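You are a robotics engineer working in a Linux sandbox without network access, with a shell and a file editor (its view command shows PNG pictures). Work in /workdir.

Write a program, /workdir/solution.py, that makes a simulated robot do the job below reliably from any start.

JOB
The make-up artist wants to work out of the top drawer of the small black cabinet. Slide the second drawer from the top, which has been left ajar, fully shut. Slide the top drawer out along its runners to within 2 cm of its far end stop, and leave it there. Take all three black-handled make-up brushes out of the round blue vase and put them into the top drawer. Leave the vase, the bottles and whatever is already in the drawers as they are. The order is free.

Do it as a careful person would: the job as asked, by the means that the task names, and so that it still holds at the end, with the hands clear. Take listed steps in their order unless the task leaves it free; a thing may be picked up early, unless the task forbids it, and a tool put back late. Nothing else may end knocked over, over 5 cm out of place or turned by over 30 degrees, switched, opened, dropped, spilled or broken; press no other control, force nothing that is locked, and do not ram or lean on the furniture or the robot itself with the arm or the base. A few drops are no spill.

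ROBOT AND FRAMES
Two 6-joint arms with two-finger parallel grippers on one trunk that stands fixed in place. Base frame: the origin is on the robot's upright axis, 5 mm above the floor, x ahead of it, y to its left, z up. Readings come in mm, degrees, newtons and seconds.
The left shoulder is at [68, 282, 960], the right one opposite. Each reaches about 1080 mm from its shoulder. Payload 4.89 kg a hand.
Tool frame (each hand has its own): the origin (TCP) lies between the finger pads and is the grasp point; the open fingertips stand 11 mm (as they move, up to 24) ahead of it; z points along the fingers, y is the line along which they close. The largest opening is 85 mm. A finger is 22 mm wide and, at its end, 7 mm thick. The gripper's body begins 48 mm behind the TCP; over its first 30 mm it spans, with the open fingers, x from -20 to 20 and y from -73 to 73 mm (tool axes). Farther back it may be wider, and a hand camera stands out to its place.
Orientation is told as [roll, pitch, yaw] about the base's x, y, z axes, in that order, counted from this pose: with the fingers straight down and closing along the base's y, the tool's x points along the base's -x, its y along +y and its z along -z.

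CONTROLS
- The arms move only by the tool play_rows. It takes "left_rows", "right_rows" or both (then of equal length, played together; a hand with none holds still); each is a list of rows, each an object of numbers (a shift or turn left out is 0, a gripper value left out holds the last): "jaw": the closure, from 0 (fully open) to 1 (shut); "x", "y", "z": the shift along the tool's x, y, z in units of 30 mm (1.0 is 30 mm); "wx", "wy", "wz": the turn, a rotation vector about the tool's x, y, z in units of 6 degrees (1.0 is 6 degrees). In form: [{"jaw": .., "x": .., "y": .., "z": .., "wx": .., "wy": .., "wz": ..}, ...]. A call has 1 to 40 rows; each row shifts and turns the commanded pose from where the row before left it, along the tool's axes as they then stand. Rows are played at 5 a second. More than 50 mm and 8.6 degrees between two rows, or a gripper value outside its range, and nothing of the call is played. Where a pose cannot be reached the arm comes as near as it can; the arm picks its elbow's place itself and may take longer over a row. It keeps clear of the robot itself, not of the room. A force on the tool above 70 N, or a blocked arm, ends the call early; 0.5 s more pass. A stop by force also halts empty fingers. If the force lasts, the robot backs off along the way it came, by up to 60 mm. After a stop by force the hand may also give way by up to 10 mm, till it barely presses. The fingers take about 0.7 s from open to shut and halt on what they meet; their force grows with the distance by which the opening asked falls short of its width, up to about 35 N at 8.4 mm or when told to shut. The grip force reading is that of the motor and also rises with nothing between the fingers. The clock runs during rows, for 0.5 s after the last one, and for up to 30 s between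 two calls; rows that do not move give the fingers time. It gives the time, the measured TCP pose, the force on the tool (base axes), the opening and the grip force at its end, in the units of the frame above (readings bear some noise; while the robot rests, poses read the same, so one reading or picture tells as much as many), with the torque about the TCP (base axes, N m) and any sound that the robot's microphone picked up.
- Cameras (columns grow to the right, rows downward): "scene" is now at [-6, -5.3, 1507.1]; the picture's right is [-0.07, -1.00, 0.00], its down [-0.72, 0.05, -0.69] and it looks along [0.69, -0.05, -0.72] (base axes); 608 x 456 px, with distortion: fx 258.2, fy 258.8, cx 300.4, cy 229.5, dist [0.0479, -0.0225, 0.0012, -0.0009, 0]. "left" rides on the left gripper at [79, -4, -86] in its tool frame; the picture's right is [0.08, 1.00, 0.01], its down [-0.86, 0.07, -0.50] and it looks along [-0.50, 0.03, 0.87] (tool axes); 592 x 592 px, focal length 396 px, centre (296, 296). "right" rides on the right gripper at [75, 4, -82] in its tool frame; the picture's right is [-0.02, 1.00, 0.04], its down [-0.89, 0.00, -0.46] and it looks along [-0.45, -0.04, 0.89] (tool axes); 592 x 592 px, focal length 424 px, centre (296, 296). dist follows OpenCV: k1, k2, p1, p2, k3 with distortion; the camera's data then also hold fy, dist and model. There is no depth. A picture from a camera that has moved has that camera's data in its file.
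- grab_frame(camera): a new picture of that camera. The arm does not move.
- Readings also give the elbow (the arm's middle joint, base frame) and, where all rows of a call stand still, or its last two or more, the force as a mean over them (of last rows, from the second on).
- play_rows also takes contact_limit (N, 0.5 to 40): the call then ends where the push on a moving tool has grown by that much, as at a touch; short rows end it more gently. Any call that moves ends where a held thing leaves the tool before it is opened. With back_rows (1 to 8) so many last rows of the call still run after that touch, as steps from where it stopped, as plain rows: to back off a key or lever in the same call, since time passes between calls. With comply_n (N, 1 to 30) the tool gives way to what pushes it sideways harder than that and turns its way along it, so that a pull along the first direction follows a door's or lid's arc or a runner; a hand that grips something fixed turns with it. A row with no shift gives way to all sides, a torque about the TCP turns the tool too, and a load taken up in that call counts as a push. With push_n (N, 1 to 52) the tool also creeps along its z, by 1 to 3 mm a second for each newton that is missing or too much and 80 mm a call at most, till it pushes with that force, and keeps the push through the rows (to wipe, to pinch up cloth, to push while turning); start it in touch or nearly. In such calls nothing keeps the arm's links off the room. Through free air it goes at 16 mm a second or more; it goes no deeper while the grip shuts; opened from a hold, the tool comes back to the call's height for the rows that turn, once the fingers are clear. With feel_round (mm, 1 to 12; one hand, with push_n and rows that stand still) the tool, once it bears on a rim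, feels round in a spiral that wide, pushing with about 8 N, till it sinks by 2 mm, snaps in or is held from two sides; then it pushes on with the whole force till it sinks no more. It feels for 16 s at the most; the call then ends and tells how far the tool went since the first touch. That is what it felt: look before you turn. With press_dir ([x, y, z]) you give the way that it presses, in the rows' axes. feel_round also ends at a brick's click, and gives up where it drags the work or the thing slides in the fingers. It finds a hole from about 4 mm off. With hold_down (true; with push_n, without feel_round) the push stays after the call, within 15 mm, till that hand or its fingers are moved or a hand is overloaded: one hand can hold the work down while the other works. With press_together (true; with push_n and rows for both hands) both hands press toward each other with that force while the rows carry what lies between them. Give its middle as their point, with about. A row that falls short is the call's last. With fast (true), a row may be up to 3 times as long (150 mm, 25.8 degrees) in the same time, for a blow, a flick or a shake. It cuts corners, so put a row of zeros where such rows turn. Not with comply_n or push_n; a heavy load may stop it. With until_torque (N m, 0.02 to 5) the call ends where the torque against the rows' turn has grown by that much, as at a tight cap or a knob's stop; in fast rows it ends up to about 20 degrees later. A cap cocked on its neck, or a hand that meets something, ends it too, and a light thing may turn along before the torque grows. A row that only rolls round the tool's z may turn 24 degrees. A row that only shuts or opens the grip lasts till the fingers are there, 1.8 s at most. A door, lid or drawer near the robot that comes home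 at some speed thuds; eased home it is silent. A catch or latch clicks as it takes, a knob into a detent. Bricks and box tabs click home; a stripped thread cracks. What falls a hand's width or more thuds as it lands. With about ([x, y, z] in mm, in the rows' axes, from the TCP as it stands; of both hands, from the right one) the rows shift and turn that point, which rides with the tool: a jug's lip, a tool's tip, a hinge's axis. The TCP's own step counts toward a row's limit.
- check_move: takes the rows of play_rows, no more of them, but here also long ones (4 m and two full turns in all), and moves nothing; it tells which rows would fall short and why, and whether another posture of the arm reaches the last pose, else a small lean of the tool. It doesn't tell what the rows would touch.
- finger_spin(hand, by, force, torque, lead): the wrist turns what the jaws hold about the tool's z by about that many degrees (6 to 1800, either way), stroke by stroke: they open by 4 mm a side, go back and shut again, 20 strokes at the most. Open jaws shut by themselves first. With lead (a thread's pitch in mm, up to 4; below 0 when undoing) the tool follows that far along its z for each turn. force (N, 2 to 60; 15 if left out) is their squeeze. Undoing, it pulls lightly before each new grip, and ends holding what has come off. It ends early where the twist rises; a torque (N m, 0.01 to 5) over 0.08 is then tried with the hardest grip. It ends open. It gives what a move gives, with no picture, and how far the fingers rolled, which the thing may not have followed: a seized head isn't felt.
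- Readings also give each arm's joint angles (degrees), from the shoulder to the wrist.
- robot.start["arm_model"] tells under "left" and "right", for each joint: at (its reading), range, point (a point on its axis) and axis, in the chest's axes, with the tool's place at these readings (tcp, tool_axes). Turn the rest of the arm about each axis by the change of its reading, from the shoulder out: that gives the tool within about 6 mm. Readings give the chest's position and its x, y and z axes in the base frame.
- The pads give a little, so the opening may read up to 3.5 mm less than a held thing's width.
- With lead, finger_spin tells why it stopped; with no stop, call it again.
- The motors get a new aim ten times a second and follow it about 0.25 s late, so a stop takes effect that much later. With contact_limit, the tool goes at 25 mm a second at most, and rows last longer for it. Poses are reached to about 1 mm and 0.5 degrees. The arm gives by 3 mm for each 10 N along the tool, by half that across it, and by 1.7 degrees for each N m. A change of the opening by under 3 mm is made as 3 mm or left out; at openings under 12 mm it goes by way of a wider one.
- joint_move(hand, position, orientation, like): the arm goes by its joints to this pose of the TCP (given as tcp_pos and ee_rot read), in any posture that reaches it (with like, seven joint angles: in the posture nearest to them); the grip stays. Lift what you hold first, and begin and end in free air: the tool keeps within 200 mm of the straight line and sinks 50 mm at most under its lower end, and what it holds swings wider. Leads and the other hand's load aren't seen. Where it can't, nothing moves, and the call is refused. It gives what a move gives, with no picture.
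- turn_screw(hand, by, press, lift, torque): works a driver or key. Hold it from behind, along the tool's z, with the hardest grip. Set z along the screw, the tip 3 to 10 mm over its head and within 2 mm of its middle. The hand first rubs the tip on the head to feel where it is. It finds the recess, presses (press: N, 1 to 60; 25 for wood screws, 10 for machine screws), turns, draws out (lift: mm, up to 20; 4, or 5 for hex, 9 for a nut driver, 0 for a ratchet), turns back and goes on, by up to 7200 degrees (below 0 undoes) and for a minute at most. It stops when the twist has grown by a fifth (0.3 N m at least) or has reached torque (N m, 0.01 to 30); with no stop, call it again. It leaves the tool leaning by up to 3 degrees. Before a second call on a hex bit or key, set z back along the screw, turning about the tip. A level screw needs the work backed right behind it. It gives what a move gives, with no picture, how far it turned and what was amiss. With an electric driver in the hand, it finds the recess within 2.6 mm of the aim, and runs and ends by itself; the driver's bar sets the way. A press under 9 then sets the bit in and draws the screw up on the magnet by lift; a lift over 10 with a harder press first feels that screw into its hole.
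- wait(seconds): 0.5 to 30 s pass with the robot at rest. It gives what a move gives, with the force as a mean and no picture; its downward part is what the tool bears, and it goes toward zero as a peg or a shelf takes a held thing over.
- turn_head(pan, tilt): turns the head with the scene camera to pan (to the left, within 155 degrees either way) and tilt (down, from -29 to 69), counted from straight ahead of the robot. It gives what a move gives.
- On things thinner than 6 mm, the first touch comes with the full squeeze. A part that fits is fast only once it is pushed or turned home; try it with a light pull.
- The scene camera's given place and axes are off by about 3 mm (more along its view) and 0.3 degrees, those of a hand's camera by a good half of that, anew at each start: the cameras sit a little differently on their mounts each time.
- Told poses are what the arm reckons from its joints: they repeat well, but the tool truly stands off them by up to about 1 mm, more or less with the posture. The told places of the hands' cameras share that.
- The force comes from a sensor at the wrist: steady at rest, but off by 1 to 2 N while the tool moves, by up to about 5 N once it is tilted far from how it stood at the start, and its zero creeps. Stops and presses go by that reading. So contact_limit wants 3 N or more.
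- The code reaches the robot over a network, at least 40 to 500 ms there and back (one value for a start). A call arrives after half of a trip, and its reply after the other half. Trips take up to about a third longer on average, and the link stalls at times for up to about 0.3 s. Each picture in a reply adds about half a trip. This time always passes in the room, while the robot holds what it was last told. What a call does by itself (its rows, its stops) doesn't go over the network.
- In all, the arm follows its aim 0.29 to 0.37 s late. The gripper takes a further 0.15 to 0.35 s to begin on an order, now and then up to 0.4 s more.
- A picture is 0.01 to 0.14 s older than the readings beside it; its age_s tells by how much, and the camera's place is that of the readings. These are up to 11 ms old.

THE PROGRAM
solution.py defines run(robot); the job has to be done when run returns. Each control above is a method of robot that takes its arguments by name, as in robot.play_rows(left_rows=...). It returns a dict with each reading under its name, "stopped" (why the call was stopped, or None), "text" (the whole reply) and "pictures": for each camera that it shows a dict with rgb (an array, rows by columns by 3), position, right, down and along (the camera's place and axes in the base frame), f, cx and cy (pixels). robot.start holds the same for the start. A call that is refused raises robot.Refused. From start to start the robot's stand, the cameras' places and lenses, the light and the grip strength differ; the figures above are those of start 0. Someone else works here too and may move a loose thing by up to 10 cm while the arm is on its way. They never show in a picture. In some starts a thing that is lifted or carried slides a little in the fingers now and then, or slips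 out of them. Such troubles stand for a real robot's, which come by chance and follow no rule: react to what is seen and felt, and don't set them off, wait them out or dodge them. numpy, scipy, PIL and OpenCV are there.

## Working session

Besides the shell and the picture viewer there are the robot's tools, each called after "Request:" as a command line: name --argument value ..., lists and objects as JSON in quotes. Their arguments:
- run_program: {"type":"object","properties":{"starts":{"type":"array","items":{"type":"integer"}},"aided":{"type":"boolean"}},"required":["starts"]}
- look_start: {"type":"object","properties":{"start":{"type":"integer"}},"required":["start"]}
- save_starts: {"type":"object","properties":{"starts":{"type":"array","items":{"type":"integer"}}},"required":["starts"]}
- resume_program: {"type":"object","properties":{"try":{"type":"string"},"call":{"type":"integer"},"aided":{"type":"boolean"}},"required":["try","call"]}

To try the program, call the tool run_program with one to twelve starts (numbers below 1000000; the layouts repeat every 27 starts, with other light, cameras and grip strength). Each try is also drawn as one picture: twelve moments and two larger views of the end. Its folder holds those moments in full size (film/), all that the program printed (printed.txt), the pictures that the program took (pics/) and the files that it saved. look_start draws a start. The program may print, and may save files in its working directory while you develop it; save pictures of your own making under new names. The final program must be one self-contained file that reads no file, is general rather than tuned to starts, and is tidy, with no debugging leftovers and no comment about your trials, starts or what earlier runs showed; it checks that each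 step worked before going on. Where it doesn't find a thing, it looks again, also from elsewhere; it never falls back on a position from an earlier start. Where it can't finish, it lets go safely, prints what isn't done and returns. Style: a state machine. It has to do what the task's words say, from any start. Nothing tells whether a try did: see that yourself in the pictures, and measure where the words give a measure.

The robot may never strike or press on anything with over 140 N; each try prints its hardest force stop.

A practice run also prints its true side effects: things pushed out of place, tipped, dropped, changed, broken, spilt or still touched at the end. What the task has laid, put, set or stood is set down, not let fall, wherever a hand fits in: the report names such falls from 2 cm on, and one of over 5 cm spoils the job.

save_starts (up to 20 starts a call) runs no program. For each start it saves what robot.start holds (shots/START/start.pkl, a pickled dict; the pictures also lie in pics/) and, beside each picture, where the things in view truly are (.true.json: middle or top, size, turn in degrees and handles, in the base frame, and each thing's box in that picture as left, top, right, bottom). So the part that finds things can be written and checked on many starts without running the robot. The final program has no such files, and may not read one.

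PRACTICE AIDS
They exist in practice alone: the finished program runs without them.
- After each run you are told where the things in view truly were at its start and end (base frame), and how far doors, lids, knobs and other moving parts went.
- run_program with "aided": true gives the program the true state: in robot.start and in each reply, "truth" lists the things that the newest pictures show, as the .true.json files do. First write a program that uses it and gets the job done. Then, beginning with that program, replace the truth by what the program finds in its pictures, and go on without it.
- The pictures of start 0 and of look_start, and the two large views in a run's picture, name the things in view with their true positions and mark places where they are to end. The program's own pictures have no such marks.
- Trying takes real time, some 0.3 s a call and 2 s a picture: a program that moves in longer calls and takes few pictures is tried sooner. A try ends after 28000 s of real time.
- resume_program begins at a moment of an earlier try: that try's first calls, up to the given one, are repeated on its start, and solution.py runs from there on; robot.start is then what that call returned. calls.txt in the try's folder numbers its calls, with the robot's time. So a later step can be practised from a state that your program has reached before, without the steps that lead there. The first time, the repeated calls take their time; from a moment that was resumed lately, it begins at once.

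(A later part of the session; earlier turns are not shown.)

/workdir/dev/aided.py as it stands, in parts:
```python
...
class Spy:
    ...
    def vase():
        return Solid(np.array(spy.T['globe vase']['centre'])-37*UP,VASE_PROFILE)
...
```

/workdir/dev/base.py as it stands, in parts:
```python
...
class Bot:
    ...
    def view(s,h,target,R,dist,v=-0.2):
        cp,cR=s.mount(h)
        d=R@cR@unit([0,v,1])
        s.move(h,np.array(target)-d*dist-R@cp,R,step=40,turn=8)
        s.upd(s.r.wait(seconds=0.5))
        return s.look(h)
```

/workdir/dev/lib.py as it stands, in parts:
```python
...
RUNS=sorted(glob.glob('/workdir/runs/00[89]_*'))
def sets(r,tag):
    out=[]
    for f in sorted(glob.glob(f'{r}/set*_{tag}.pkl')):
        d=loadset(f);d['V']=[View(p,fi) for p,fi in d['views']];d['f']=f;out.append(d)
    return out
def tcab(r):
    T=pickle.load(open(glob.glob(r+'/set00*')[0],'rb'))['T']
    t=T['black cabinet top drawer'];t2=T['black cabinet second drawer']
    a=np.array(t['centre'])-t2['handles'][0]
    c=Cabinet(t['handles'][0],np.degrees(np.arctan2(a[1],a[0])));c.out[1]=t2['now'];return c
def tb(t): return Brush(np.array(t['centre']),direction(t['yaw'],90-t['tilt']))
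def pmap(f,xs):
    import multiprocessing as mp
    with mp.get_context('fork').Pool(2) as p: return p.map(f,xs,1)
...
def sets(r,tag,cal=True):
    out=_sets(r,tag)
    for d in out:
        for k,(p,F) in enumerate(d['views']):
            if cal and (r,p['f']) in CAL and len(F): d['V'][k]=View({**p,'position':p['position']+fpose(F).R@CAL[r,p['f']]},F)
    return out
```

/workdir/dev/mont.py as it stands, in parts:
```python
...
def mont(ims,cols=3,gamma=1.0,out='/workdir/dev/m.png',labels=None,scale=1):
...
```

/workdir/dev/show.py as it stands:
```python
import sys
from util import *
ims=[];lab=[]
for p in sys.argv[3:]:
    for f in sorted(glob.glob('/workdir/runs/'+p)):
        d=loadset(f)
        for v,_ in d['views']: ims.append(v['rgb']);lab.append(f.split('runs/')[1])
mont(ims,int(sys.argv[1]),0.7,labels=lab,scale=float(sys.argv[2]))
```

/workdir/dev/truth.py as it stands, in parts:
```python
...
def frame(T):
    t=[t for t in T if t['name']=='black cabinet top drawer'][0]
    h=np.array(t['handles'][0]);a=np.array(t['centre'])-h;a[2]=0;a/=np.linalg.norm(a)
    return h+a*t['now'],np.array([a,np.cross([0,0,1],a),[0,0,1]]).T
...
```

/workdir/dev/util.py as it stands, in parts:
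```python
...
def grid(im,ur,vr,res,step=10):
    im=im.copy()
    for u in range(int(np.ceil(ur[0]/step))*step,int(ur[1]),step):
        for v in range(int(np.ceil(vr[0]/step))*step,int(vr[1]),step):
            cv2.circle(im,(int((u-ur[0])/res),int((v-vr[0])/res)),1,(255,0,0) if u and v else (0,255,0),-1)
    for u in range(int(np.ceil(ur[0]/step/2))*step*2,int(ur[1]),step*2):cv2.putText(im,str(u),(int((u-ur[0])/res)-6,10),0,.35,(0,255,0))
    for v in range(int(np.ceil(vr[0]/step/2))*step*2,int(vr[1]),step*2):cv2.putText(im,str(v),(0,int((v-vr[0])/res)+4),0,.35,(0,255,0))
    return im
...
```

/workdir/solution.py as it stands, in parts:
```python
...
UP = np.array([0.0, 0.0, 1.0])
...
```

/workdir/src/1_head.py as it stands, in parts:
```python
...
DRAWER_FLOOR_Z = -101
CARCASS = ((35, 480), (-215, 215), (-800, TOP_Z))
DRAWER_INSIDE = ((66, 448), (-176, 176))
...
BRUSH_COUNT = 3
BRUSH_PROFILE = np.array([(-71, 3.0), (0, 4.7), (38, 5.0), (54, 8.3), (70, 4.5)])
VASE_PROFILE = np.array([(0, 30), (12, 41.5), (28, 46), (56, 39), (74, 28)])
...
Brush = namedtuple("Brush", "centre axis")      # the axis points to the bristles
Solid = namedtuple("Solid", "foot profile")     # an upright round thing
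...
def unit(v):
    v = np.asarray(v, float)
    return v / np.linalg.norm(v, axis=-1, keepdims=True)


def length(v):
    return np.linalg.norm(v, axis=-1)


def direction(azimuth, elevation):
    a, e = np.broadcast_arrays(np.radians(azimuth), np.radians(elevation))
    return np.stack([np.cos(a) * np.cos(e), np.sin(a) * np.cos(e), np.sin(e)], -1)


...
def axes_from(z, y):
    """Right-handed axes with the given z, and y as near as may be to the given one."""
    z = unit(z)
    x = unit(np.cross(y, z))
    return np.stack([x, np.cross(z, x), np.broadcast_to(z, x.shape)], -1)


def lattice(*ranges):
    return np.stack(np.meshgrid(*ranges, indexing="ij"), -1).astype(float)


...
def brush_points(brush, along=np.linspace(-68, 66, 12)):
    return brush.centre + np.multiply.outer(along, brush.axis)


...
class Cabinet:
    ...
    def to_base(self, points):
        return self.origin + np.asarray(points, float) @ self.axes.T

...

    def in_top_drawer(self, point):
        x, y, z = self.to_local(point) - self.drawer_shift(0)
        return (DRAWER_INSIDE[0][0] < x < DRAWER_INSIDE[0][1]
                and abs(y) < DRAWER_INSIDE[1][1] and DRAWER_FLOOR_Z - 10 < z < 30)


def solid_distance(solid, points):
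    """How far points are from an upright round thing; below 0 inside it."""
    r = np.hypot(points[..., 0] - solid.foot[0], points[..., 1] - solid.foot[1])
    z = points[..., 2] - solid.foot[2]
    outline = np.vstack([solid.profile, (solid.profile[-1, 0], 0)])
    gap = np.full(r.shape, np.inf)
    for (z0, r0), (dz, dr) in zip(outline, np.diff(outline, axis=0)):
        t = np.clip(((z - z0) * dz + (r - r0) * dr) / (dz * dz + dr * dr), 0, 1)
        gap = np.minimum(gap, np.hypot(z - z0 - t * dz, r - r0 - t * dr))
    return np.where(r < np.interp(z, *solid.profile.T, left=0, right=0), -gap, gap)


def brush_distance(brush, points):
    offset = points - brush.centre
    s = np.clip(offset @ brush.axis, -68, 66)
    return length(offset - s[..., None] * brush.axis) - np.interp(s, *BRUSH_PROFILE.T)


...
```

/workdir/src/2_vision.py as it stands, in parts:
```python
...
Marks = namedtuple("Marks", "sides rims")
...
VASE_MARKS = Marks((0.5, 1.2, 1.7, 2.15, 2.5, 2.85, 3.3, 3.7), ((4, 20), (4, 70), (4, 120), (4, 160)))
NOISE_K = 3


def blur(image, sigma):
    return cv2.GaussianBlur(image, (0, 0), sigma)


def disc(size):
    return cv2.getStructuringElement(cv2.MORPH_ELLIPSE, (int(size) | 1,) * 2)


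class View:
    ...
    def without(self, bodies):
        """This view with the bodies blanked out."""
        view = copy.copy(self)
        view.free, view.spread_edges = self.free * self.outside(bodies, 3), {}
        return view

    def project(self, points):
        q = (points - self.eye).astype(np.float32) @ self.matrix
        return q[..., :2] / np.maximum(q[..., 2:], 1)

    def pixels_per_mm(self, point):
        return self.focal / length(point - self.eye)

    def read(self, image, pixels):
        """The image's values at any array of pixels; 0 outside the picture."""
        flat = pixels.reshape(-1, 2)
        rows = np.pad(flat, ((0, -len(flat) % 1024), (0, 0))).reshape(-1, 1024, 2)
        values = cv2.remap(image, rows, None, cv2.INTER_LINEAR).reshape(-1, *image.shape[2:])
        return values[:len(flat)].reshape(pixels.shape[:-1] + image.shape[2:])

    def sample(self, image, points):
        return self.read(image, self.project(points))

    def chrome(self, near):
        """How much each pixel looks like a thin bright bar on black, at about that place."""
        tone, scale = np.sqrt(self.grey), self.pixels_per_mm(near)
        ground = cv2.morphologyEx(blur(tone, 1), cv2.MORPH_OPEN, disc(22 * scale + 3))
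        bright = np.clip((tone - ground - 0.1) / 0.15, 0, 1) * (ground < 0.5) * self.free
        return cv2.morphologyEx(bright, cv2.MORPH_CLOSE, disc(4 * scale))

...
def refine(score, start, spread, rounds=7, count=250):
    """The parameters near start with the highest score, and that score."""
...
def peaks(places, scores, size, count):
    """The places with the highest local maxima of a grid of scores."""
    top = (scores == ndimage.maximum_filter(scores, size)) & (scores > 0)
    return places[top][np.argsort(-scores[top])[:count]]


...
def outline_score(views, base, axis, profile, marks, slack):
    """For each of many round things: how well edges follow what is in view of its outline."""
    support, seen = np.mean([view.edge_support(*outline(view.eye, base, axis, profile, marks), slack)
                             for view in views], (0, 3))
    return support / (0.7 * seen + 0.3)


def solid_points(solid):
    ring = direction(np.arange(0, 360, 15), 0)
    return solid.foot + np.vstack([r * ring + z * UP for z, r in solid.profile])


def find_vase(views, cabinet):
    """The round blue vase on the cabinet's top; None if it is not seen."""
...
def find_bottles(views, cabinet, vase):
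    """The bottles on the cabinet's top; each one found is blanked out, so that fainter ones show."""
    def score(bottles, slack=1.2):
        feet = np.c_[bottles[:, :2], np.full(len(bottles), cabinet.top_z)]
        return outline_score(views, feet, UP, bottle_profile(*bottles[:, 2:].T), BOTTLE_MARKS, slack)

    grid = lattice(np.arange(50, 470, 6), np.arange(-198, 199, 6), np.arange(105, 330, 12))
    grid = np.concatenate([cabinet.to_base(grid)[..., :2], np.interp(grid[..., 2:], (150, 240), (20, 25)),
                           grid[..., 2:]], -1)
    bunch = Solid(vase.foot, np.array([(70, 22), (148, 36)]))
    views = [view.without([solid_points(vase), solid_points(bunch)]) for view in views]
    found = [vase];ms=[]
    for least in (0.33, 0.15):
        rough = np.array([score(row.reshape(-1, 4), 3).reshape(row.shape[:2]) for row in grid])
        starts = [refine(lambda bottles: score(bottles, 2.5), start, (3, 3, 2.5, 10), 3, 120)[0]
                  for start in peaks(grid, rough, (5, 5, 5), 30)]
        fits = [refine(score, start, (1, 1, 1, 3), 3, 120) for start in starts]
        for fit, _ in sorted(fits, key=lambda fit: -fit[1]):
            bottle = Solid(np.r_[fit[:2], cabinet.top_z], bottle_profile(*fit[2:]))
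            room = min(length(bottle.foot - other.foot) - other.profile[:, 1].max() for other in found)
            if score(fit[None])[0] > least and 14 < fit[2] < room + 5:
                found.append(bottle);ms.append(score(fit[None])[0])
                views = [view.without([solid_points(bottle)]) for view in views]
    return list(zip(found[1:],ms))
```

```bash
cd /workdir/dev && cat > v.py <<'E'
from lib import *
acc=[];accv=[];ims=[]
for r in RUNS:
    d=sets(r,'top')[0];d2=sets(r,'vase')[0]
    for b in map(tb,d2['B']):
        for v in d['V']+d2['V']:
            s=unit(b.centre-v.eye)
            if abs(s@b.axis)<0.55:
                acc.append(v.sample(v.rgb,b.centre+lattice(np.arange(80,-10,-.15),np.arange(-15,15,.15))@np.array([b.axis,unit(np.cross(s,b.axis))])))
    f=np.array(d2['T']['globe vase']['centre'])-37*UP
    v=d['V'][-1];s=unit(f-v.eye);accv.append(v.sample(v.rgb,f+lattice(np.arange(100,-20,-.2),np.arange(-60,60,.2))@np.array([UP,unit(np.cross(s,UP))])))
g=lambda a:grid((a*255).astype('u1'),(-15,15),(-80,10),.15)
mont([np.hstack([g(np.median(acc,0))]+[g(a) for a in acc[3::20][:5]]+[grid((np.median(accv,0)*255).astype('u1'),(-60,60),(-100,20),.2)])],1,0.8)
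D=[(sets(r,'top')[0]['V']+sets(r,'vase')[0]['V'],sets(r,'vase')[0]) for r in RUNS[::3]]
def sv(p):
    P=p.reshape(len(p),-1,2)
    return np.mean([outline_score(V,np.tile(np.array(d['T']['globe vase']['centre'])-37*UP,(len(p),1)),UP,P,Marks(np.arange(0.25,6,.5),((6,20),(6,70),(6,120),(6,160))),1.2) for V,d in D],0)
print(refine(sv,np.array([(0,30),(10,40),(22,45),(36,46),(50,43),(63,36),(74,28)]).ravel(),[0,1.5]*6+[1,1.5],8,200))
print([d['T']['globe vase']['size'] for V,d in D],[d['B'][0]['size'] for V,d in D])
E
python v.py
```

```text
(array([ 0. , 35.7, 10. , 39.1, 22. , 43.5, 36. , 45.2, 50. , 43.2, 63. , 37.9, 75. , 29.1]), np.float32(0.4645266))
[[92.0, 90.0, 74.0], [92.0, 90.0, 74.0], [92.0, 90.0, 74.0], [92.0, 90.0, 74.0], [92.0, 90.0, 74.0]] [[18.0, 18.0, 142.0], [18.0, 18.0, 142.0], [18.0, 18.0, 142.0], [18.0, 18.0, 142.0], [18.0, 18.0, 142.0]]
```

View /workdir/dev/m.png

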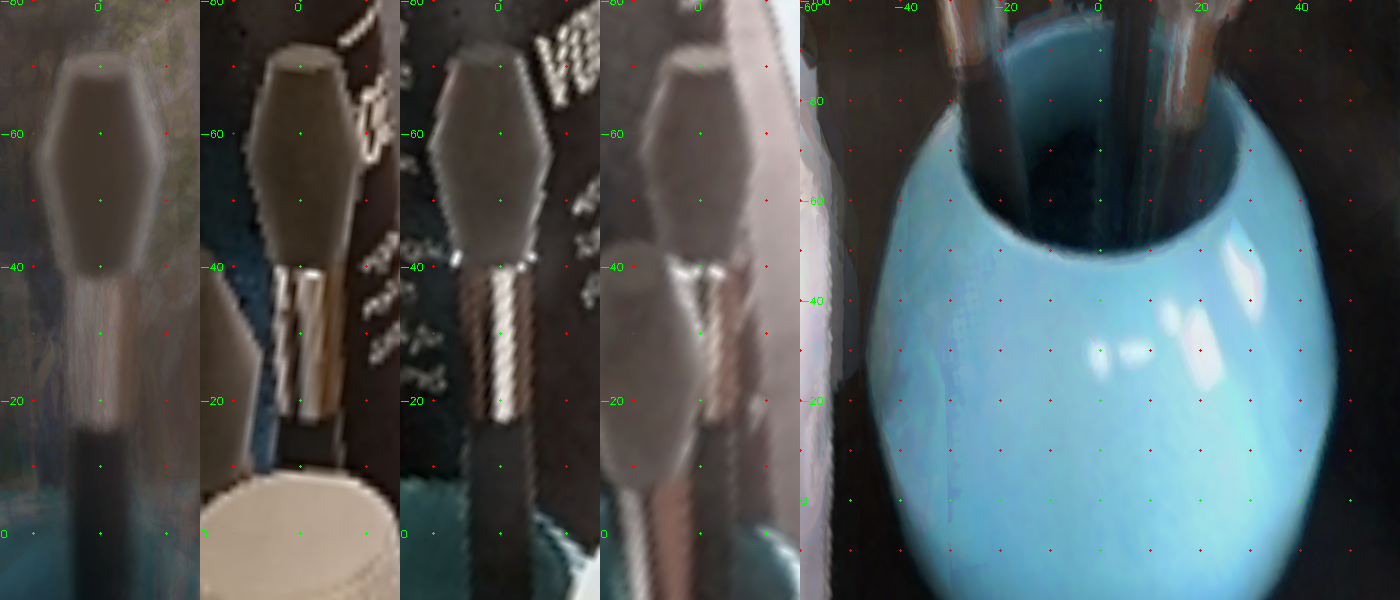

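```bash
cd /workdir && python - <<'E'
s=open('src/1_head.py').read()
import re
s=re.sub(r"BRUSH_PROFILE = .*","BRUSH_PROFILE = np.array([(-71, 3.0), (19, 5.0), (41.5, 5.8), (57, 9.0), (71, 5.5)])",s)
s=re.sub(r"VASE_PROFILE = .*","VASE_PROFILE = np.array([(0, 30), (12, 40), (24, 44.5), (38, 45.5), (52, 43), (64, 37), (74, 29)])",s)
open('src/1_head.py','w').write(s)
s=open('src/2_vision.py').read()
s=re.sub(r"VASE_MARKS = .*","""VASE_MARKS = Marks(np.arange(1.25, 6, 0.5), ((6, 20), (6, 70), (6, 120), (6, 160)))
BRUSH_MARKS = Marks((0.6, 0.75, 0.9, 1.2, 1.5, 1.8, 2.2, 2.5, 2.8, 3.2, 3.5, 3.8), ((1, 25), (2, 25), (4, 155)))""",s)
s=s.replace('''def solid_points(solid):
    ring = direction(np.arange(0, 360, 15), 0)
    return solid.foot + np.vstack([r * ring + z * UP for z, r in solid.profile])
''','''def surface(base, profile, axis=UP):
    """Points all over a round thing."""
    ring = direction(np.arange(0, 360, 15), 0)
    return base + np.vstack([r * ring + z * UP for z, r in profile]) @ axes_about(axis).T
''').replace("solid_points(vase)","surface(*vase)").replace("solid_points(bunch)","surface(*bunch)").replace("solid_points(bottle)","surface(*bottle)")
s+='''NECK = 42               # brushes are searched for by the place where the bristles begin


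def brush_score(views, necks, axes, slack):
    axes = unit(axes)
    return outline_score(views, necks - NECK * axes, axes, BRUSH_PROFILE, BRUSH_MARKS, slack)


def find_brushes(views, necks, axes, least=0.1):
    """The brushes that the views show near any of the given necks and axes."""
    guesses, found = np.hstack([necks, axes]), []
    for _ in range(BRUSH_COUNT+1):
        rough = np.concatenate([brush_score(views, part[:, :3], part[:, 3:], 2)
                                for part in np.array_split(guesses, len(guesses) // 2000 + 1)])
        guesses = guesses[np.argsort(-rough)[:5000]]
        fits, untried = [], guesses
        while len(fits) < 4 and len(untried):
            fits.append(refine(lambda g: brush_score(views, g[:, :3], g[:, 3:], 0.8), untried[0],
                               (1.5, 1.5, 1.5, 0.06, 0.06, 0.06), 6, 150))
            untried = untried[length(untried[:, :3] - untried[0, :3]) > 10]
        best, merit = max(fits, key=lambda fit: fit[1])
        if merit < least:
            break
        brush = Brush(best[:3] - NECK * unit(best[3:]), unit(best[3:]))
        found.append((brush,merit))
        views = [view.without([surface(brush.centre, part, brush.axis)
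                               for part in (BRUSH_PROFILE[:3], BRUSH_PROFILE[2:])]) for view in views]
    return found


def find_standing(views, vase):
    """The brushes that stand in the vase."""
    def within(radius, step, z):
        points = lattice(*[np.arange(-radius, radius + 1, step)] * 2, [z]).reshape(-1, 3)
        return points[length(points[:, :2]) <= radius]

    feet, mouths = within(28, 7, 6), within(25, 1.7, VASE_PROFILE[-1, 0])
    axes = unit(mouths[:, None] - feet)
    necks = vase.foot + feet + (NECK - BRUSH_PROFILE[0, 0]) * axes
    return find_brushes(views, necks.reshape(-1, 3), axes.reshape(-1, 3))


def find_lying(views, cabinet, xs, ys, z):
    """The brushes that lie on a level rectangle, given in the cabinet's frame."""
    grid = lattice(np.arange(*xs, 4), np.arange(*ys, 4), [z + 9], np.arange(0, 360, 12)).reshape(-1, 4)
    return find_brushes(views, cabinet.to_base(grid[:, :3]), direction(grid[:, 3], 2.5))


'''
open('src/2_vision.py','w').write(s)
s=open('src/1_head.py').read()
s=s.replace('''def lattice(''','''def axes_about(z):
    return axes_from(z, np.cross(UP, z) + (0, 1e-3, 0))


def lattice(''')
open('src/1_head.py','w').write(s)
E
cat > dev/t_br.py <<'E'
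from lib import *
def one(r):
    c=tcab(r);o=[r[-7:]];t=time.time()
    for d in sets(r,'vase'):
        va,m=find_vase(d['V'],c);B=[tb(b) for b in d['B'] if b['centre'][2]>c.top_z]
        if len(o)==1:o+=[va.foot-d['T']['globe vase']['centre']+37*UP,'%.2f'%m]
        o.append('| %d/%dv:'%(len(B),len(d['V'])))
        for b,m in find_standing(d['V'],va)[:len(B)+1]:
            e=min([(length(x.centre+30*x.axis-b.centre-30*b.axis),np.degrees(length(x.axis-b.axis))) for x in B]+[(99,0)])
            o.append('%.2f(%.1f,%.0f)'%(m,*e) if e[0]<8 else 'F%.2f'%m)
    return ' '.join(map(str,o))+' %.0fs'%(time.time()-t)
def two(r):
    c=tcab(r);o=[r[-7:]];t=time.time();c.out[0]=300
    for d in sets(r,'drawer'):
        B=[tb(b) for b in d['B'] if b['centre'][2]<c.top_z-50]
        V=[v for v in d['V'] if v.grey.shape[0]>500]
        o.append('| %d/%dv:'%(len(B),len(V)))
        for b,m in find_lying(V,c,(-230,60),(-170,171),DRAWER_FLOOR_Z)[:len(B)+1]:
            e=min([length(x.centre-b.centre) for x in B]+[99])
            o.append('%.2f(%.1f)'%(m,e) if e<12 else 'F%.2f'%m)
    return ' '.join(map(str,o))+' %.0fs'%(time.time()-t)
if 's' in sys.argv[1]:print('\n'.join(pmap(one,RUNS)))
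if 'l' in sys.argv[1]:print('\n'.join(pmap(two,[r for r in RUNS if r[-2:] not in('32','39')])))
E
cd dev; export OMP_NUM_THREADS=1 OPENBLAS_NUM_THREADS=1 && time python t_br.py sl
```

```text
_start9 [-0.3 -1.3  1.2] 0.44 | 3/4v: 0.51(1.2,0) 0.49(0.4,0) 0.46(0.3,1) F0.16 | 2/4v: 0.50(1.3,0) 0.47(0.4,1) F0.15 | 1/4v: 0.49(0.5,0) F0.14 | 0/4v: F0.15 6s
start27 [0.6 0.1 0.3] 0.47 | 3/4v: 0.50(2.0,1) 0.46(1.7,0) 0.43(2.4,1) 0.15(3.8,11) | 2/4v: 0.51(1.8,1) 0.46(1.4,1) F0.16 | 1/4v: 0.46(2.0,1) F0.16 | 0/4v: F0.15 6s
start28 [-0.4 -0.2  1.3] 0.46 | 3/4v: 0.53(0.9,0) 0.51(1.1,1) 0.47(0.7,0) F0.15 | 2/4v: 0.52(0.5,0) 0.50(0.6,1) F0.14 | 1/4v: 0.52(1.0,1) F0.15 | 0/4v: F0.17 5s
start29 [-0.5  0.1  1.4] 0.46 | 3/4v: 0.52(0.7,1) 0.48(0.7,1) 0.43(0.9,1) F0.15 | 2/4v: 0.53(1.0,0) 0.47(0.6,1) F0.17 | 1/4v: 0.53(0.8,0) F0.15 | 0/4v: F0.15 5s
start30 [ 0.7 -0.3  0.2] 0.45 | 3/4v: 0.52(1.8,0) 0.48(2.6,0) 0.44(1.8,1) F0.18 | 2/4v: 0.48(2.3,0) 0.47(2.1,1) 0.14(1.8,11) | 1/4v: 0.49(2.3,0) F0.16 | 0/4v: F0.15 5s
start31 [ 0.1 -0.   0.8] 0.47 | 3/4v: 0.53(0.8,2) 0.49(0.3,1) 0.42(0.6,1) F0.14 | 2/3v: 0.49(1.1,1) 0.42(1.3,1) F0.19 2s
start32 [ 0.1 -0.2  0. ] 0.47 | 3/4v: 0.52(1.1,0) 0.51(0.5,0) 0.43(0.8,1) 0.18(4.1,6) | 2/4v: 0.53(1.1,0) 0.45(0.9,0) F0.17 | 1/4v: 0.53(0.8,0) F0.15 | 0/4v: F0.18 5s
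start33 [-0.2 -0.2  1.1] 0.50 | 3/4v: 0.51(0.8,1) 0.51(0.7,0) 0.45(0.9,1) F0.18 | 2/4v: 0.52(0.7,0) 0.46(0.6,1) F0.14 | 1/4v: 0.50(0.7,0) F0.14 | 0/4v: F0.15 5s
start34 [0.5 0.  0.4] 0.41 | 3/4v: 0.48(1.0,0) 0.46(1.2,0) 0.41(1.0,1) F0.14 | 2/4v: 0.48(1.3,0) 0.43(1.1,1) F0.15 | 1/4v: 0.46(1.2,0) F0.15 | 0/4v: F0.15 5s
start35 [1.4 0.1 1.2] 0.45 | 3/4v: 0.52(1.4,1) 0.52(0.9,1) 0.50(0.4,0) F0.17 | 2/4v: 0.53(0.7,1) 0.50(0.8,1) F0.17 | 1/4v: 0.52(0.9,1) 0.15(7.4,10) | 0/4v: F0.13 5s
start37 [0.2 0.3 2.4] 0.45 | 3/4v: 0.52(0.6,1) 0.49(0.8,0) 0.42(0.5,0) 0.17(7.0,20) | 2/4v: 0.54(0.9,1) 0.50(0.9,1) 0.16(7.6,21) | 1/4v: 0.51(0.7,0) F0.14 | 0/4v: F0.13 6s
start38 [ 0.2 -0.1  1.9] 0.53 | 3/4v: 0.57(1.2,1) 0.52(1.5,1) 0.51(1.2,1) F0.19 | 2/4v: 0.55(0.7,2) 0.55(1.5,0) F0.20 | 1/4v: 0.57(1.3,0) F0.18 | 0/4v: F0.17 5s
start39 [-0.9  0.5  1.1] 0.49 | 3/4v: 0.53(1.6,1) 0.48(1.3,1) 0.46(1.9,1) F0.16 | 2/4v: 0.54(1.6,1) 0.46(1.7,0) 0.16(7.3,24) | 1/4v: 0.48(1.9,0) F0.14 | 0/4v: F0.13 5s
_start9 | 0/2v: F0.27 | 1/2v: 0.49(2.1) F0.29 | 2/2v: 0.52(2.7) 0.43(1.4) F0.46 | 3/2v: 0.49(2.1) 0.45(2.7) F0.43 0.43(2.4) 6s
start27 | 0/2v: F0.21 | 1/2v: 0.43(3.9) F0.23 | 2/2v: 0.48(5.3) 0.43(3.0) 0.24(1.6) | 3/2v: 0.52(8.4) 0.48(3.7) 0.42(4.6) F0.26 7s
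start28 | 0/2v: F0.28 | 1/2v: 0.45(1.3) F0.27 | 2/2v: 0.45(1.0) 0.43(3.1) F0.25 | 3/2v: 0.46(2.9) 0.44(1.9) 0.44(4.3) F0.27 5s
start29 | 0/2v: F0.26 | 1/2v: 0.40(11.1) F0.28 | 2/2v: 0.50(3.8) 0.42(7.2) F0.30 | 3/2v: 0.49(1.8) 0.42(4.3) 0.46(4.4) F0.38 6s
start30 | 0/2v: F0.22 | 1/2v: 0.41(6.9) F0.20 | 2/2v: 0.49(2.6) 0.42(2.4) F0.36 | 3/2v: 0.48(3.2) 0.47(3.4) 0.38(1.6) F0.32 5s
start31 | 0/2v: F0.22 | 1/1v: 0.45(1.7) F0.31 2s
start33 | 0/2v: F0.20 | 1/2v: 0.47(4.3) F0.18 | 2/2v: 0.46(2.3) 0.40(1.3) 0.17(3.6) | 3/2v: 0.48(4.6) 0.46(1.0) 0.31(0.6) F0.21 6s
start34 | 0/2v: F0.24 | 1/2v: 0.53(1.2) F0.26 | 2/2v: 0.46(3.4) 0.36(3.7) F0.24 | 3/2v: 0.47(1.6) 0.41(1.0) 0.40(1.5) F0.25 6s
start35 | 0/2v: F0.29 | 1/2v: 0.55(3.6) F0.37 | 2/2v: 0.53(2.3) 0.52(2.0) F0.29 | 3/2v: 0.54(2.9) 0.53(1.9) 0.50(2.4) F0.39 6s
start37 | 0/2v: F0.20 | 1/2v: 0.48(0.5) F0.22 | 2/2v: 0.50(3.6) 0.49(1.6) F0.23 | 3/2v: 0.49(2.0) 0.47(3.2) 0.46(2.4) F0.22 6s
start38 | 0/2v: F0.27 | 1/2v: 0.54(4.2) 0.34(5.2) | 2/2v: 0.54(1.6) 0.53(3.1) F0.30 | 3/2v: 0.51(2.0) 0.51(5.2) 0.48(1.8) F0.32 6s
real	1m6.960s
user	2m1.096s
sys	0m3.896s
```

```bash
cd /workdir/dev && cat > v.py <<'E'
from lib import *
ims=[]
for r in [RUNS[i] for i in(0,3,9)]:
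    c=tcab(r);d=sets(r,'drawer')[-1];V=d['V'];F=find_lying(V,c,(-230,60),(-170,171),DRAWER_FLOOR_Z)
    for v in V:
        a=(v.rgb*255).astype('u1').copy()
        for b,m in F:
            for p in v.project(brush_points(b,np.array([-71,71]))):cv2.circle(a,p.round().astype(int),1,(255,0,0),-1)
            cv2.putText(a,'%.2f'%m,p.astype(int)+5,0,.35,(0,255,0))
        ims.append(a)
mont(ims[::2]+ims[1::2],3,0.6)
E
python v.py
```

```text
(no output)
```

View /workdir/dev/m.png

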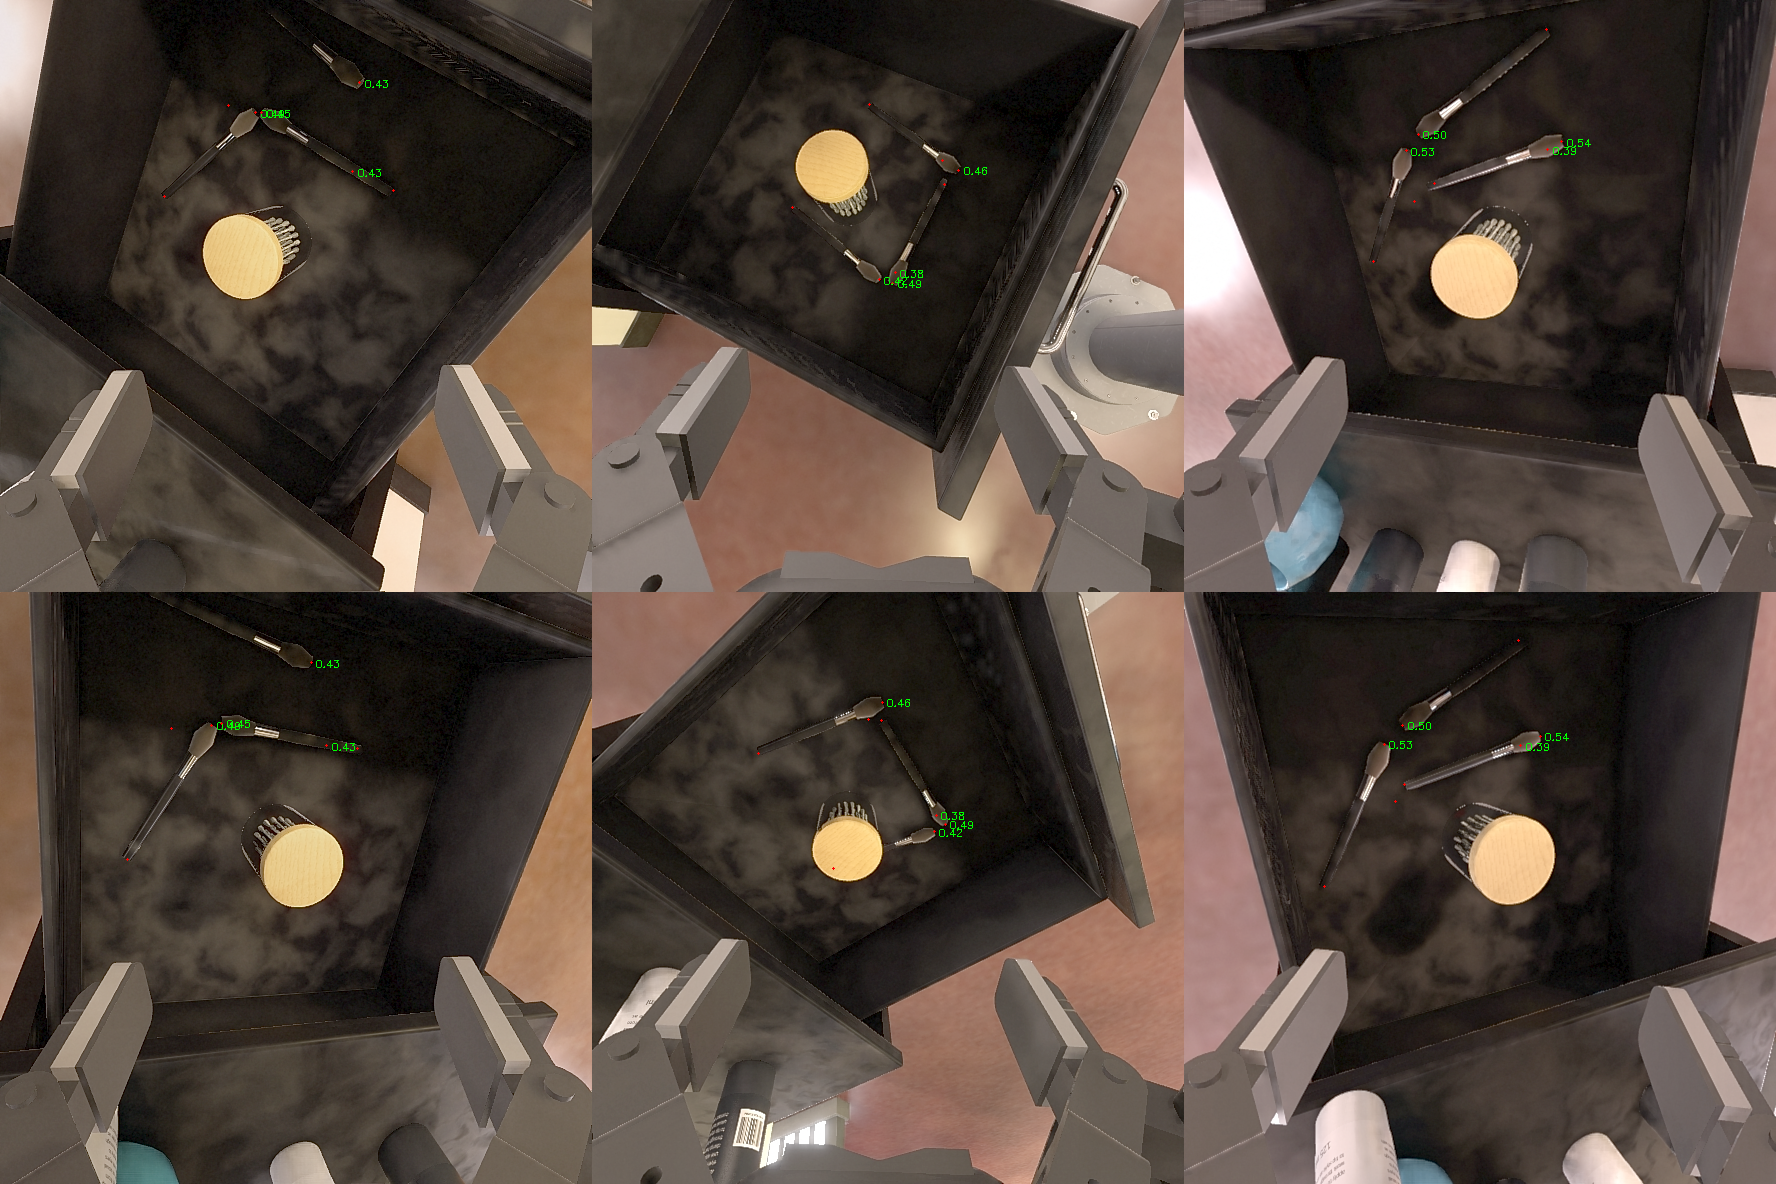

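```bash
cd /workdir/dev && cat > v.py <<'E'
from lib import *
import lib
acc=[]
lib.BRUSH_MARKS=Marks((0.1,0.2,0.3,0.4,0.5)+BRUSH_MARKS.sides,BRUSH_MARKS.rims)
for r in [RUNS[i] for i in(0,2,9,10,11)]:
    c=tcab(r);d=sets(r,'drawer')[-1];V=d['V']
    for b,m in find_lying(V,c,(-230,60),(-170,171),DRAWER_FLOOR_Z)[:3]:
        print('%.2f'%m,round(b.centre[2]-c.floor_z,1),round(np.degrees(b.axis[2]),1),end=' | ')
        for v in V: acc.append(v.sample(v.rgb,b.centre+lattice(np.arange(-15,15,.15),np.arange(-80,80,.15))@np.array([unit(np.cross(b.centre-v.eye,b.axis)),b.axis])))
g=lambda a:grid((a*255).astype('u1'),(-80,80),(-15,15),.15)
mont([g(np.mean(acc,0))]+[g(a) for a in acc[12:30:6]],1,0.5)
E
python v.py
```

```text
0.48 8.1 -0.1 | 0.38 1.6 9.0 | 0.41 2.1 8.0 | 0.50 8.2 1.6 | 0.41 2.4 10.3 | 0.30 7.9 1.8 | 0.54 4.0 8.4 | 0.50 4.0 5.6 | 0.49 8.3 0.4 | 0.50 10.2 -0.3 | 0.41 6.2 2.2 | 0.40 6.3 2.6 | 0.50 5.6 6.6 | 0.47 6.0 3.8 | 0.39 7.2 3.0 | 
```

View /workdir/dev/m.png

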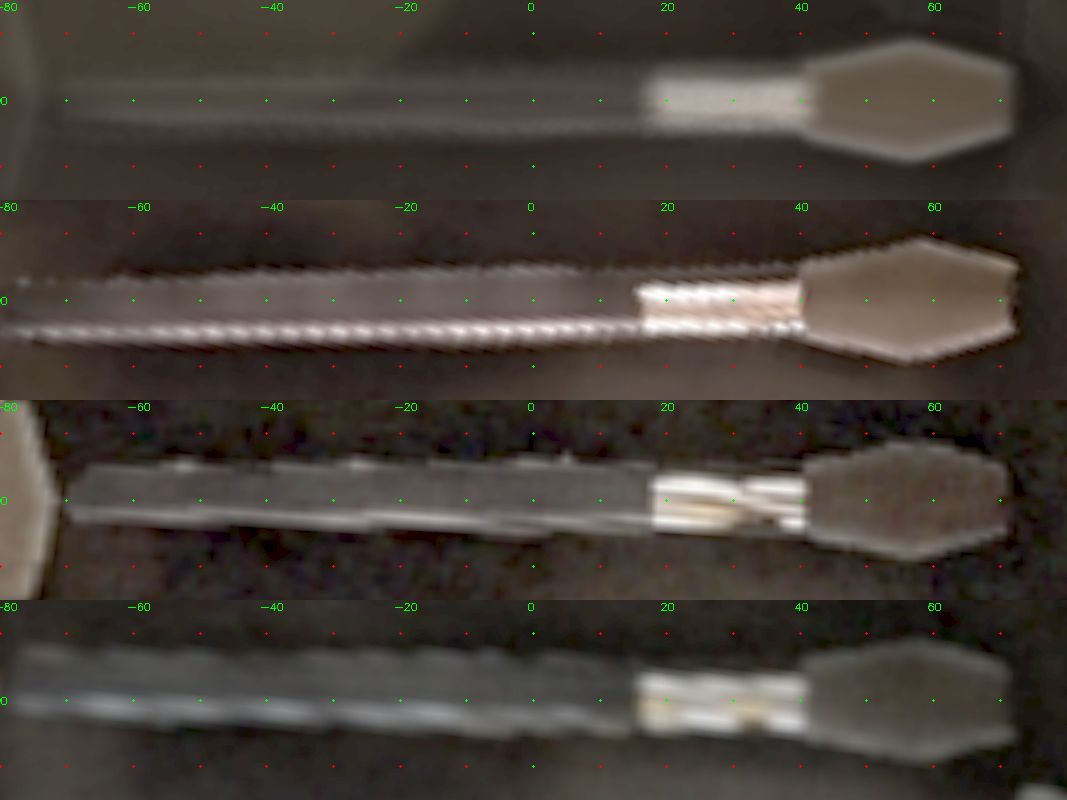

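```bash
cd /workdir && python - <<'E'
import re
s=open('src/1_head.py').read()
s=re.sub(r"BRUSH_PROFILE = .*","""BRUSH_PROFILE = np.array([(-71, 4.0), (19, 5.2), (41.5, 5.8), (57, 9.0), (71, 5.5)])
FERRULE = 30            # the middle of a brush's metal band, along its axis""",s)
open('src/1_head.py','w').write(s)
s=open('src/2_vision.py').read()
s=s.replace("NOISE_K = 3\n","JAR_MARKS = Marks((0.3, 0.7), ((1, 15), (1, 45), (1, 75), (1, 105), (1, 135), (1, 165)))\n").replace("NOISE_K","3")
s=s.replace("Marks((0.6, 0.75, 0.9,","Marks((0.15, 0.4, 0.6, 0.75, 0.9,").replace("3.8), ((1, 25)","3.8),\n                    ((1, 25)")
s=s[:s.index("NECK = 42")]+'''def find_jars(views, cabinet):
    """The round jars that stand in the open top drawer, found by their light lids."""
    def score(jars):
        r, h = jars[:, 2:].T
        feet = np.c_[jars[:, :2], np.full(len(jars), cabinet.floor_z)]
        return outline_score(views, feet, UP, np.c_[0 * h, r, h, r].reshape(-1, 2, 2), JAR_MARKS, 2)

    places = cabinet.to_base(lattice(*(np.arange(*span, 5) for span in cabinet.open_floor()),
                                     DRAWER_FLOOR_Z + np.arange(25, 150, 5)))
    light = []
    for view in views:
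        scale = view.pixels_per_mm(places.mean((0, 1, 2)))
        lids = cv2.morphologyEx((view.grey > 0.3) * view.free, cv2.MORPH_OPEN, disc(20 * scale))
        light.append(view.sample(blur(lids, 18 * scale), places))
    jars = []
    for place in peaks(places, np.min(light, 0) - 0.4, (11, 11, 25), 3):
        (x, y, radius, height), merit = refine(score, (*place[:2], 36, place[2] - cabinet.floor_z), (4, 4, 6, 8))
        if merit > 0.25:
            jars.append((Solid(np.array([x, y, cabinet.floor_z]), np.array([(0, radius), (height + 4, radius)])),merit))
    return jars


def brush_score(views, guesses, slack):
    """How well the views show brushes given as rows of (the ferrule's place, the axis)."""
    axes = unit(guesses[:, 3:])
    return outline_score(views, guesses[:, :3] - FERRULE * axes, axes, BRUSH_PROFILE, BRUSH_MARKS, slack)


def find_brushes(views, ferrules, axes, least=0.1):
    """The brushes that the views show near any of the given places of the ferrule and axes."""
    guesses, found = np.concatenate(np.broadcast_arrays(ferrules, axes), -1).reshape(-1, 6), []
    while len(guesses) and len(found) < BRUSH_COUNT+1:
        rough = np.concatenate([brush_score(views, part, 2)
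                                for part in np.array_split(guesses, len(guesses) // 2000 + 1)])
        guesses = guesses[np.argsort(-rough)[:5000]]
        fits, untried = [], guesses
        while len(fits) < 4 and len(untried):
            fits.append(refine(lambda cloud: brush_score(views, cloud, 0.8), untried[0],
                               (1.5, 1.5, 1.5, 0.06, 0.06, 0.06), 7, 200))
            untried = untried[length(untried[:, :3] - untried[0, :3]) > 10]
        best, merit = max(fits, key=lambda fit: fit[1])
        if merit < least:
            break
        brush = Brush(best[:3] - FERRULE * unit(best[3:]), unit(best[3:]))
        found.append((brush,merit))
        views = [view.without([surface(brush.centre, part + (0, 1), brush.axis)
                               for part in (BRUSH_PROFILE[:3], BRUSH_PROFILE[2:])]) for view in views]
        guesses = guesses[brush_distance(brush, guesses[:, :3]) > 2]
    return found


def find_standing(views, vase):
    """The brushes that stand in the vase."""
    def within(radius, step, z):
        points = lattice(*[np.arange(-radius, radius + 1, step)] * 2, [z]).reshape(-1, 3)
        return points[length(points[:, :2]) <= radius]

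    feet, mouths = within(28, 7, 6), within(25, 1.7, VASE_PROFILE[-1, 0])
    axes = unit(mouths[:, None] - feet)
    return find_brushes(views, vase.foot + feet + (FERRULE - BRUSH_PROFILE[0, 0]) * axes, axes)


def find_lying(views, cabinet, area, z, solids):
    """The brushes that lie on a level area of the cabinet, found by the glint of their ferrules."""
    views = [view.without([surface(*solid) for solid in solids]) for view in views]
    places = cabinet.to_base(lattice(*(np.arange(*span, 3) for span in area), (z + 8, z + 14, z + 21)))
    glint = np.mean([view.sample(blur(view.chrome(places.mean((0, 1, 2))), 3), places) for view in views], 0)
    spots = peaks(places, glint - 0.1, (5, 5, 1), 40)[:, None] + lattice(*[(-3, 0, 3)] * 2, [0]).reshape(-1, 3)
    return find_brushes(views, spots[:, :, None], direction(np.arange(0, 360, 8), 3))


'''
open('src/2_vision.py','w').write(s)
s=open('src/1_head.py').read()
s=s[:s.index("    def in_top_drawer")]+'''    def open_floor(self):
        """The ranges in x and y of the part of the top drawer's floor that lies open."""
        return (DRAWER_INSIDE[0][0] - self.out[0], CARCASS[0][0] + 40), DRAWER_INSIDE[1]


'''+s[s.index("def solid_distance"):]
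open('src/1_head.py','w').write(s)
s=open('dev/t_br.py').read()
s=s.replace("        for b,m in find_lying(V,c,(-230,60),(-170,171),DRAWER_FLOOR_Z)","""        J=find_jars(V,c);p=[t for n,t in d['T'].items() if 'cotton' in n][0]
        if len(B) in(0,3):o+=[f"J{m:.2f}{(np.r_[j.foot[:2],j.profile[1]]-np.r_[p['centre'][:2],p['size'][2],p['size'][0]/2]).round().astype(int)}" for j,m in J]
        for b,m in find_lying(V,c,c.open_floor(),DRAWER_FLOOR_Z,[j for j,m in J])""")
open('dev/t_br.py','w').write(s)
E
cd dev; export OMP_NUM_THREADS=1 OPENBLAS_NUM_THREADS=1 && time python t_br.py l;  python t_br.py s | cut -c1-90
```

```text
_start9 | 0/2v: J0.70[ 0 -1  3  0] | 1/2v: 0.23(7.2) F0.28 | 2/2v: 0.48(2.9) 0.42(1.6) F0.48 | 3/2v: J0.71[ 1 -2  2  0] 0.45(1.6) 0.44(3.4) F0.40 0.28(9.8) 2s
start27 | 0/2v: J0.78[0 0 2 0] | 1/2v: 0.46(4.3) F0.13 | 2/2v: 0.46(2.6) 0.44(2.5) F0.14 | 3/2v: J0.79[0 0 2 0] 0.51(2.4) 0.47(3.0) 0.43(5.3) F0.21 2s
start28 | 0/2v: J0.74[ 0 -1  3  0] | 1/2v: 0.43(9.7) F0.18 | 2/2v: 0.46(1.2) 0.44(1.3) F0.22 | 3/2v: J0.74[ 0 -1  3  0] 0.46(3.3) 0.44(0.6) 0.42(1.8) F0.19 2s
start29 | 0/2v: J0.67[-1 -1  2  0] | 1/2v: F0.37 F0.28 | 2/2v: 0.46(2.5) 0.46(1.0) 0.37(10.8) | 3/2v: J0.66[-1  0  3  0] 0.50(5.0) 0.44(3.5) F0.28 0.22(9.1) 2s
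start30 | 0/2v: J0.73[0 1 2 0] | 1/2v: 0.43(4.2) F0.17 | 2/2v: 0.49(1.5) 0.44(2.1) F0.29 | 3/2v: J0.74[1 1 2 0] 0.49(2.4) 0.47(2.7) 0.37(2.9) F0.26 2s
start31 | 0/2v: J0.74[0 0 3 0] | 1/1v: F0.44 F0.23 1s
start33 | 0/2v: J0.78[ 0 -1  3  0] | 1/2v: 0.48(5.1) F0.14 | 2/2v: 0.47(2.5) 0.17(10.9) F0.14 | 3/2v: J0.79[ 0 -1  3  0] 0.48(5.5) 0.46(3.3) 0.28(0.7) F0.15 2s
start34 | 0/2v: J0.66[ 0  0  4 -1] F0.10 | 1/2v: 0.51(1.1) F0.23 | 2/2v: 0.47(3.5) 0.36(4.9) F0.20 | 3/2v: J0.67[ 0  0  3 -1] 0.48(3.1) 0.39(1.2) F0.23 0.19(8.8) 2s
start35 | 0/2v: J0.76[0 1 2 0] | 1/2v: 0.56(1.2) 0.32(11.2) | 2/2v: 0.55(2.5) 0.54(0.9) F0.27 | 3/2v: J0.75[1 1 3 0] 0.55(2.0) 0.52(3.1) 0.50(3.2) F0.33 2s
start37 | 0/2v: J0.74[0 0 3 0] | 1/2v: 0.50(2.4) F0.21 | 2/2v: 0.50(1.8) 0.47(1.2) F0.18 | 3/2v: J0.73[0 0 2 0] 0.50(6.4) 0.43(1.2) 0.43(7.7) F0.18 2s
start38 | 0/2v: J0.84[-1  0  3  0] | 1/2v: 0.55(2.4) F0.33 | 2/2v: 0.55(2.6) 0.52(1.1) F0.30 | 3/2v: J0.83[0 0 3 0] 0.52(5.6) 0.49(2.4) F0.26 F0.25 2s
_start9 [-0.3 -1.3  1.2] 0.44 | 3/4v: 0.47(1.1,0) 0.46(0.4,0) 0.42(0.3,1) F0.13 | 2/4v: 0.
start27 [0.6 0.1 0.3] 0.47 | 3/4v: 0.45(1.5,0) 0.44(1.7,1) 0.39(2.3,1) F0.20 | 2/4v: 0.47(
start28 [-0.4 -0.2  1.3] 0.46 | 3/4v: 0.48(0.9,0) 0.47(0.2,1) 0.47(1.0,0) F0.16 | 2/4v: 0.
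start29 [-0.5  0.1  1.4] 0.46 | 3/4v: 0.49(0.6,1) 0.47(0.5,1) 0.42(0.6,1) F0.15 | 2/4v: 0.
start30 [ 0.7 -0.3  0.2] 0.45 | 3/4v: 0.49(1.8,0) 0.46(2.6,1) 0.39(2.0,0) F0.15 | 2/4v: 0.
start31 [ 0.1 -0.   0.8] 0.47 | 3/4v: 0.49(0.9,2) 0.46(0.4,1) 0.38(0.5,1) F0.14 | 2/3v: 0.
start32 [ 0.1 -0.2  0. ] 0.47 | 3/4v: 0.49(0.9,1) 0.47(0.7,1) 0.38(0.6,1) F0.14 | 2/4v: 0.
start33 [-0.2 -0.2  1.1] 0.50 | 3/4v: 0.48(0.6,0) 0.47(0.7,0) 0.40(1.0,0) F0.18 | 2/4v: 0.
start34 [0.5 0.  0.4] 0.41 | 3/4v: 0.44(1.0,1) 0.44(1.2,1) 0.37(1.1,0) F0.13 | 2/4v: 0.45(
start35 [1.4 0.1 1.2] 0.45 | 3/4v: 0.49(1.1,1) 0.49(0.7,1) 0.45(1.3,1) F0.16 | 2/4v: 0.48(
start37 [0.2 0.3 2.4] 0.45 | 3/4v: 0.48(0.7,0) 0.44(0.8,0) 0.36(0.3,1) F0.17 | 2/4v: 0.51(
start38 [ 0.2 -0.1  1.9] 0.53 | 3/4v: 0.53(1.0,1) 0.50(1.0,1) 0.47(1.3,1) F0.18 | 2/4v: 0.
start39 [-0.9  0.5  1.1] 0.49 | 3/4v: 0.51(1.6,1) 0.43(1.6,1) 0.41(1.4,1) F0.15 | 2/4v: 0.
real	0m11.144s
user	0m20.150s
sys	0m0.893s
```

```bash
cd /workdir/dev && python show.py 6 0.55 "009_start33/set0[6-9]*" "009_start33/set1[2-5]*" "009_start33/set1[89]*" "009_start33/set2[01]*"; grep -E "^(pick|grip|lift|touch|at)" ../runs/009_start33/printed.txt
```

```text
grip 9.6 [1.6 0.1 2.6]
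grip 9.6 [2.7 0.9 4.9]
pick right [784.   7. 937.] heading 77 tilt 65 held [23. -0. 31.] [-0.87 -0.   -0.5 ] gap [14.79284229] plan s 7.7
at [-0.6  0.3 -0.8] [-1.6  2.1 -3.8]
grip 11.2 [-1.6  2.2 -4. ]
lift 11.2 [-1.6  2.5 -4.6]
touch [  1.2   0.7 -24.5] [-1.3 -1.  -0.1] 11.2
pick right [747.  18. 937.] heading 118 tilt 57 held [19.  0. 28.] [-0.87 -0.   -0.5 ] gap [9.79384493] plan s 3.9
at [ 0.9 -0.3 -0.1] [ 1.7  2.  -2.5]
grip 10.9 [ 1.5  2.  -2.6]
lift 10.9 [ 1.7  2.2 -3.3]
touch [  0.5  -1.3 -24.7] [-2.2 -0.6 -0.5] 10.9
pick right [776.  44. 937.] heading 61 tilt 41 held [21. -0. 34.] [-0.77  0.   -0.64] gap [15.18811782] plan s 2.5
at [ 0.5  0.3 -0.1] [-2.4  1.2 -2.5]
grip 11.2 [-2.4  1.4 -2.5]
lift 11.2 [-2.7  1.2 -3.7]
touch [ -0.2   1.9 -24.9] [ 2.2 -0.7 -0.4] 11.2
```

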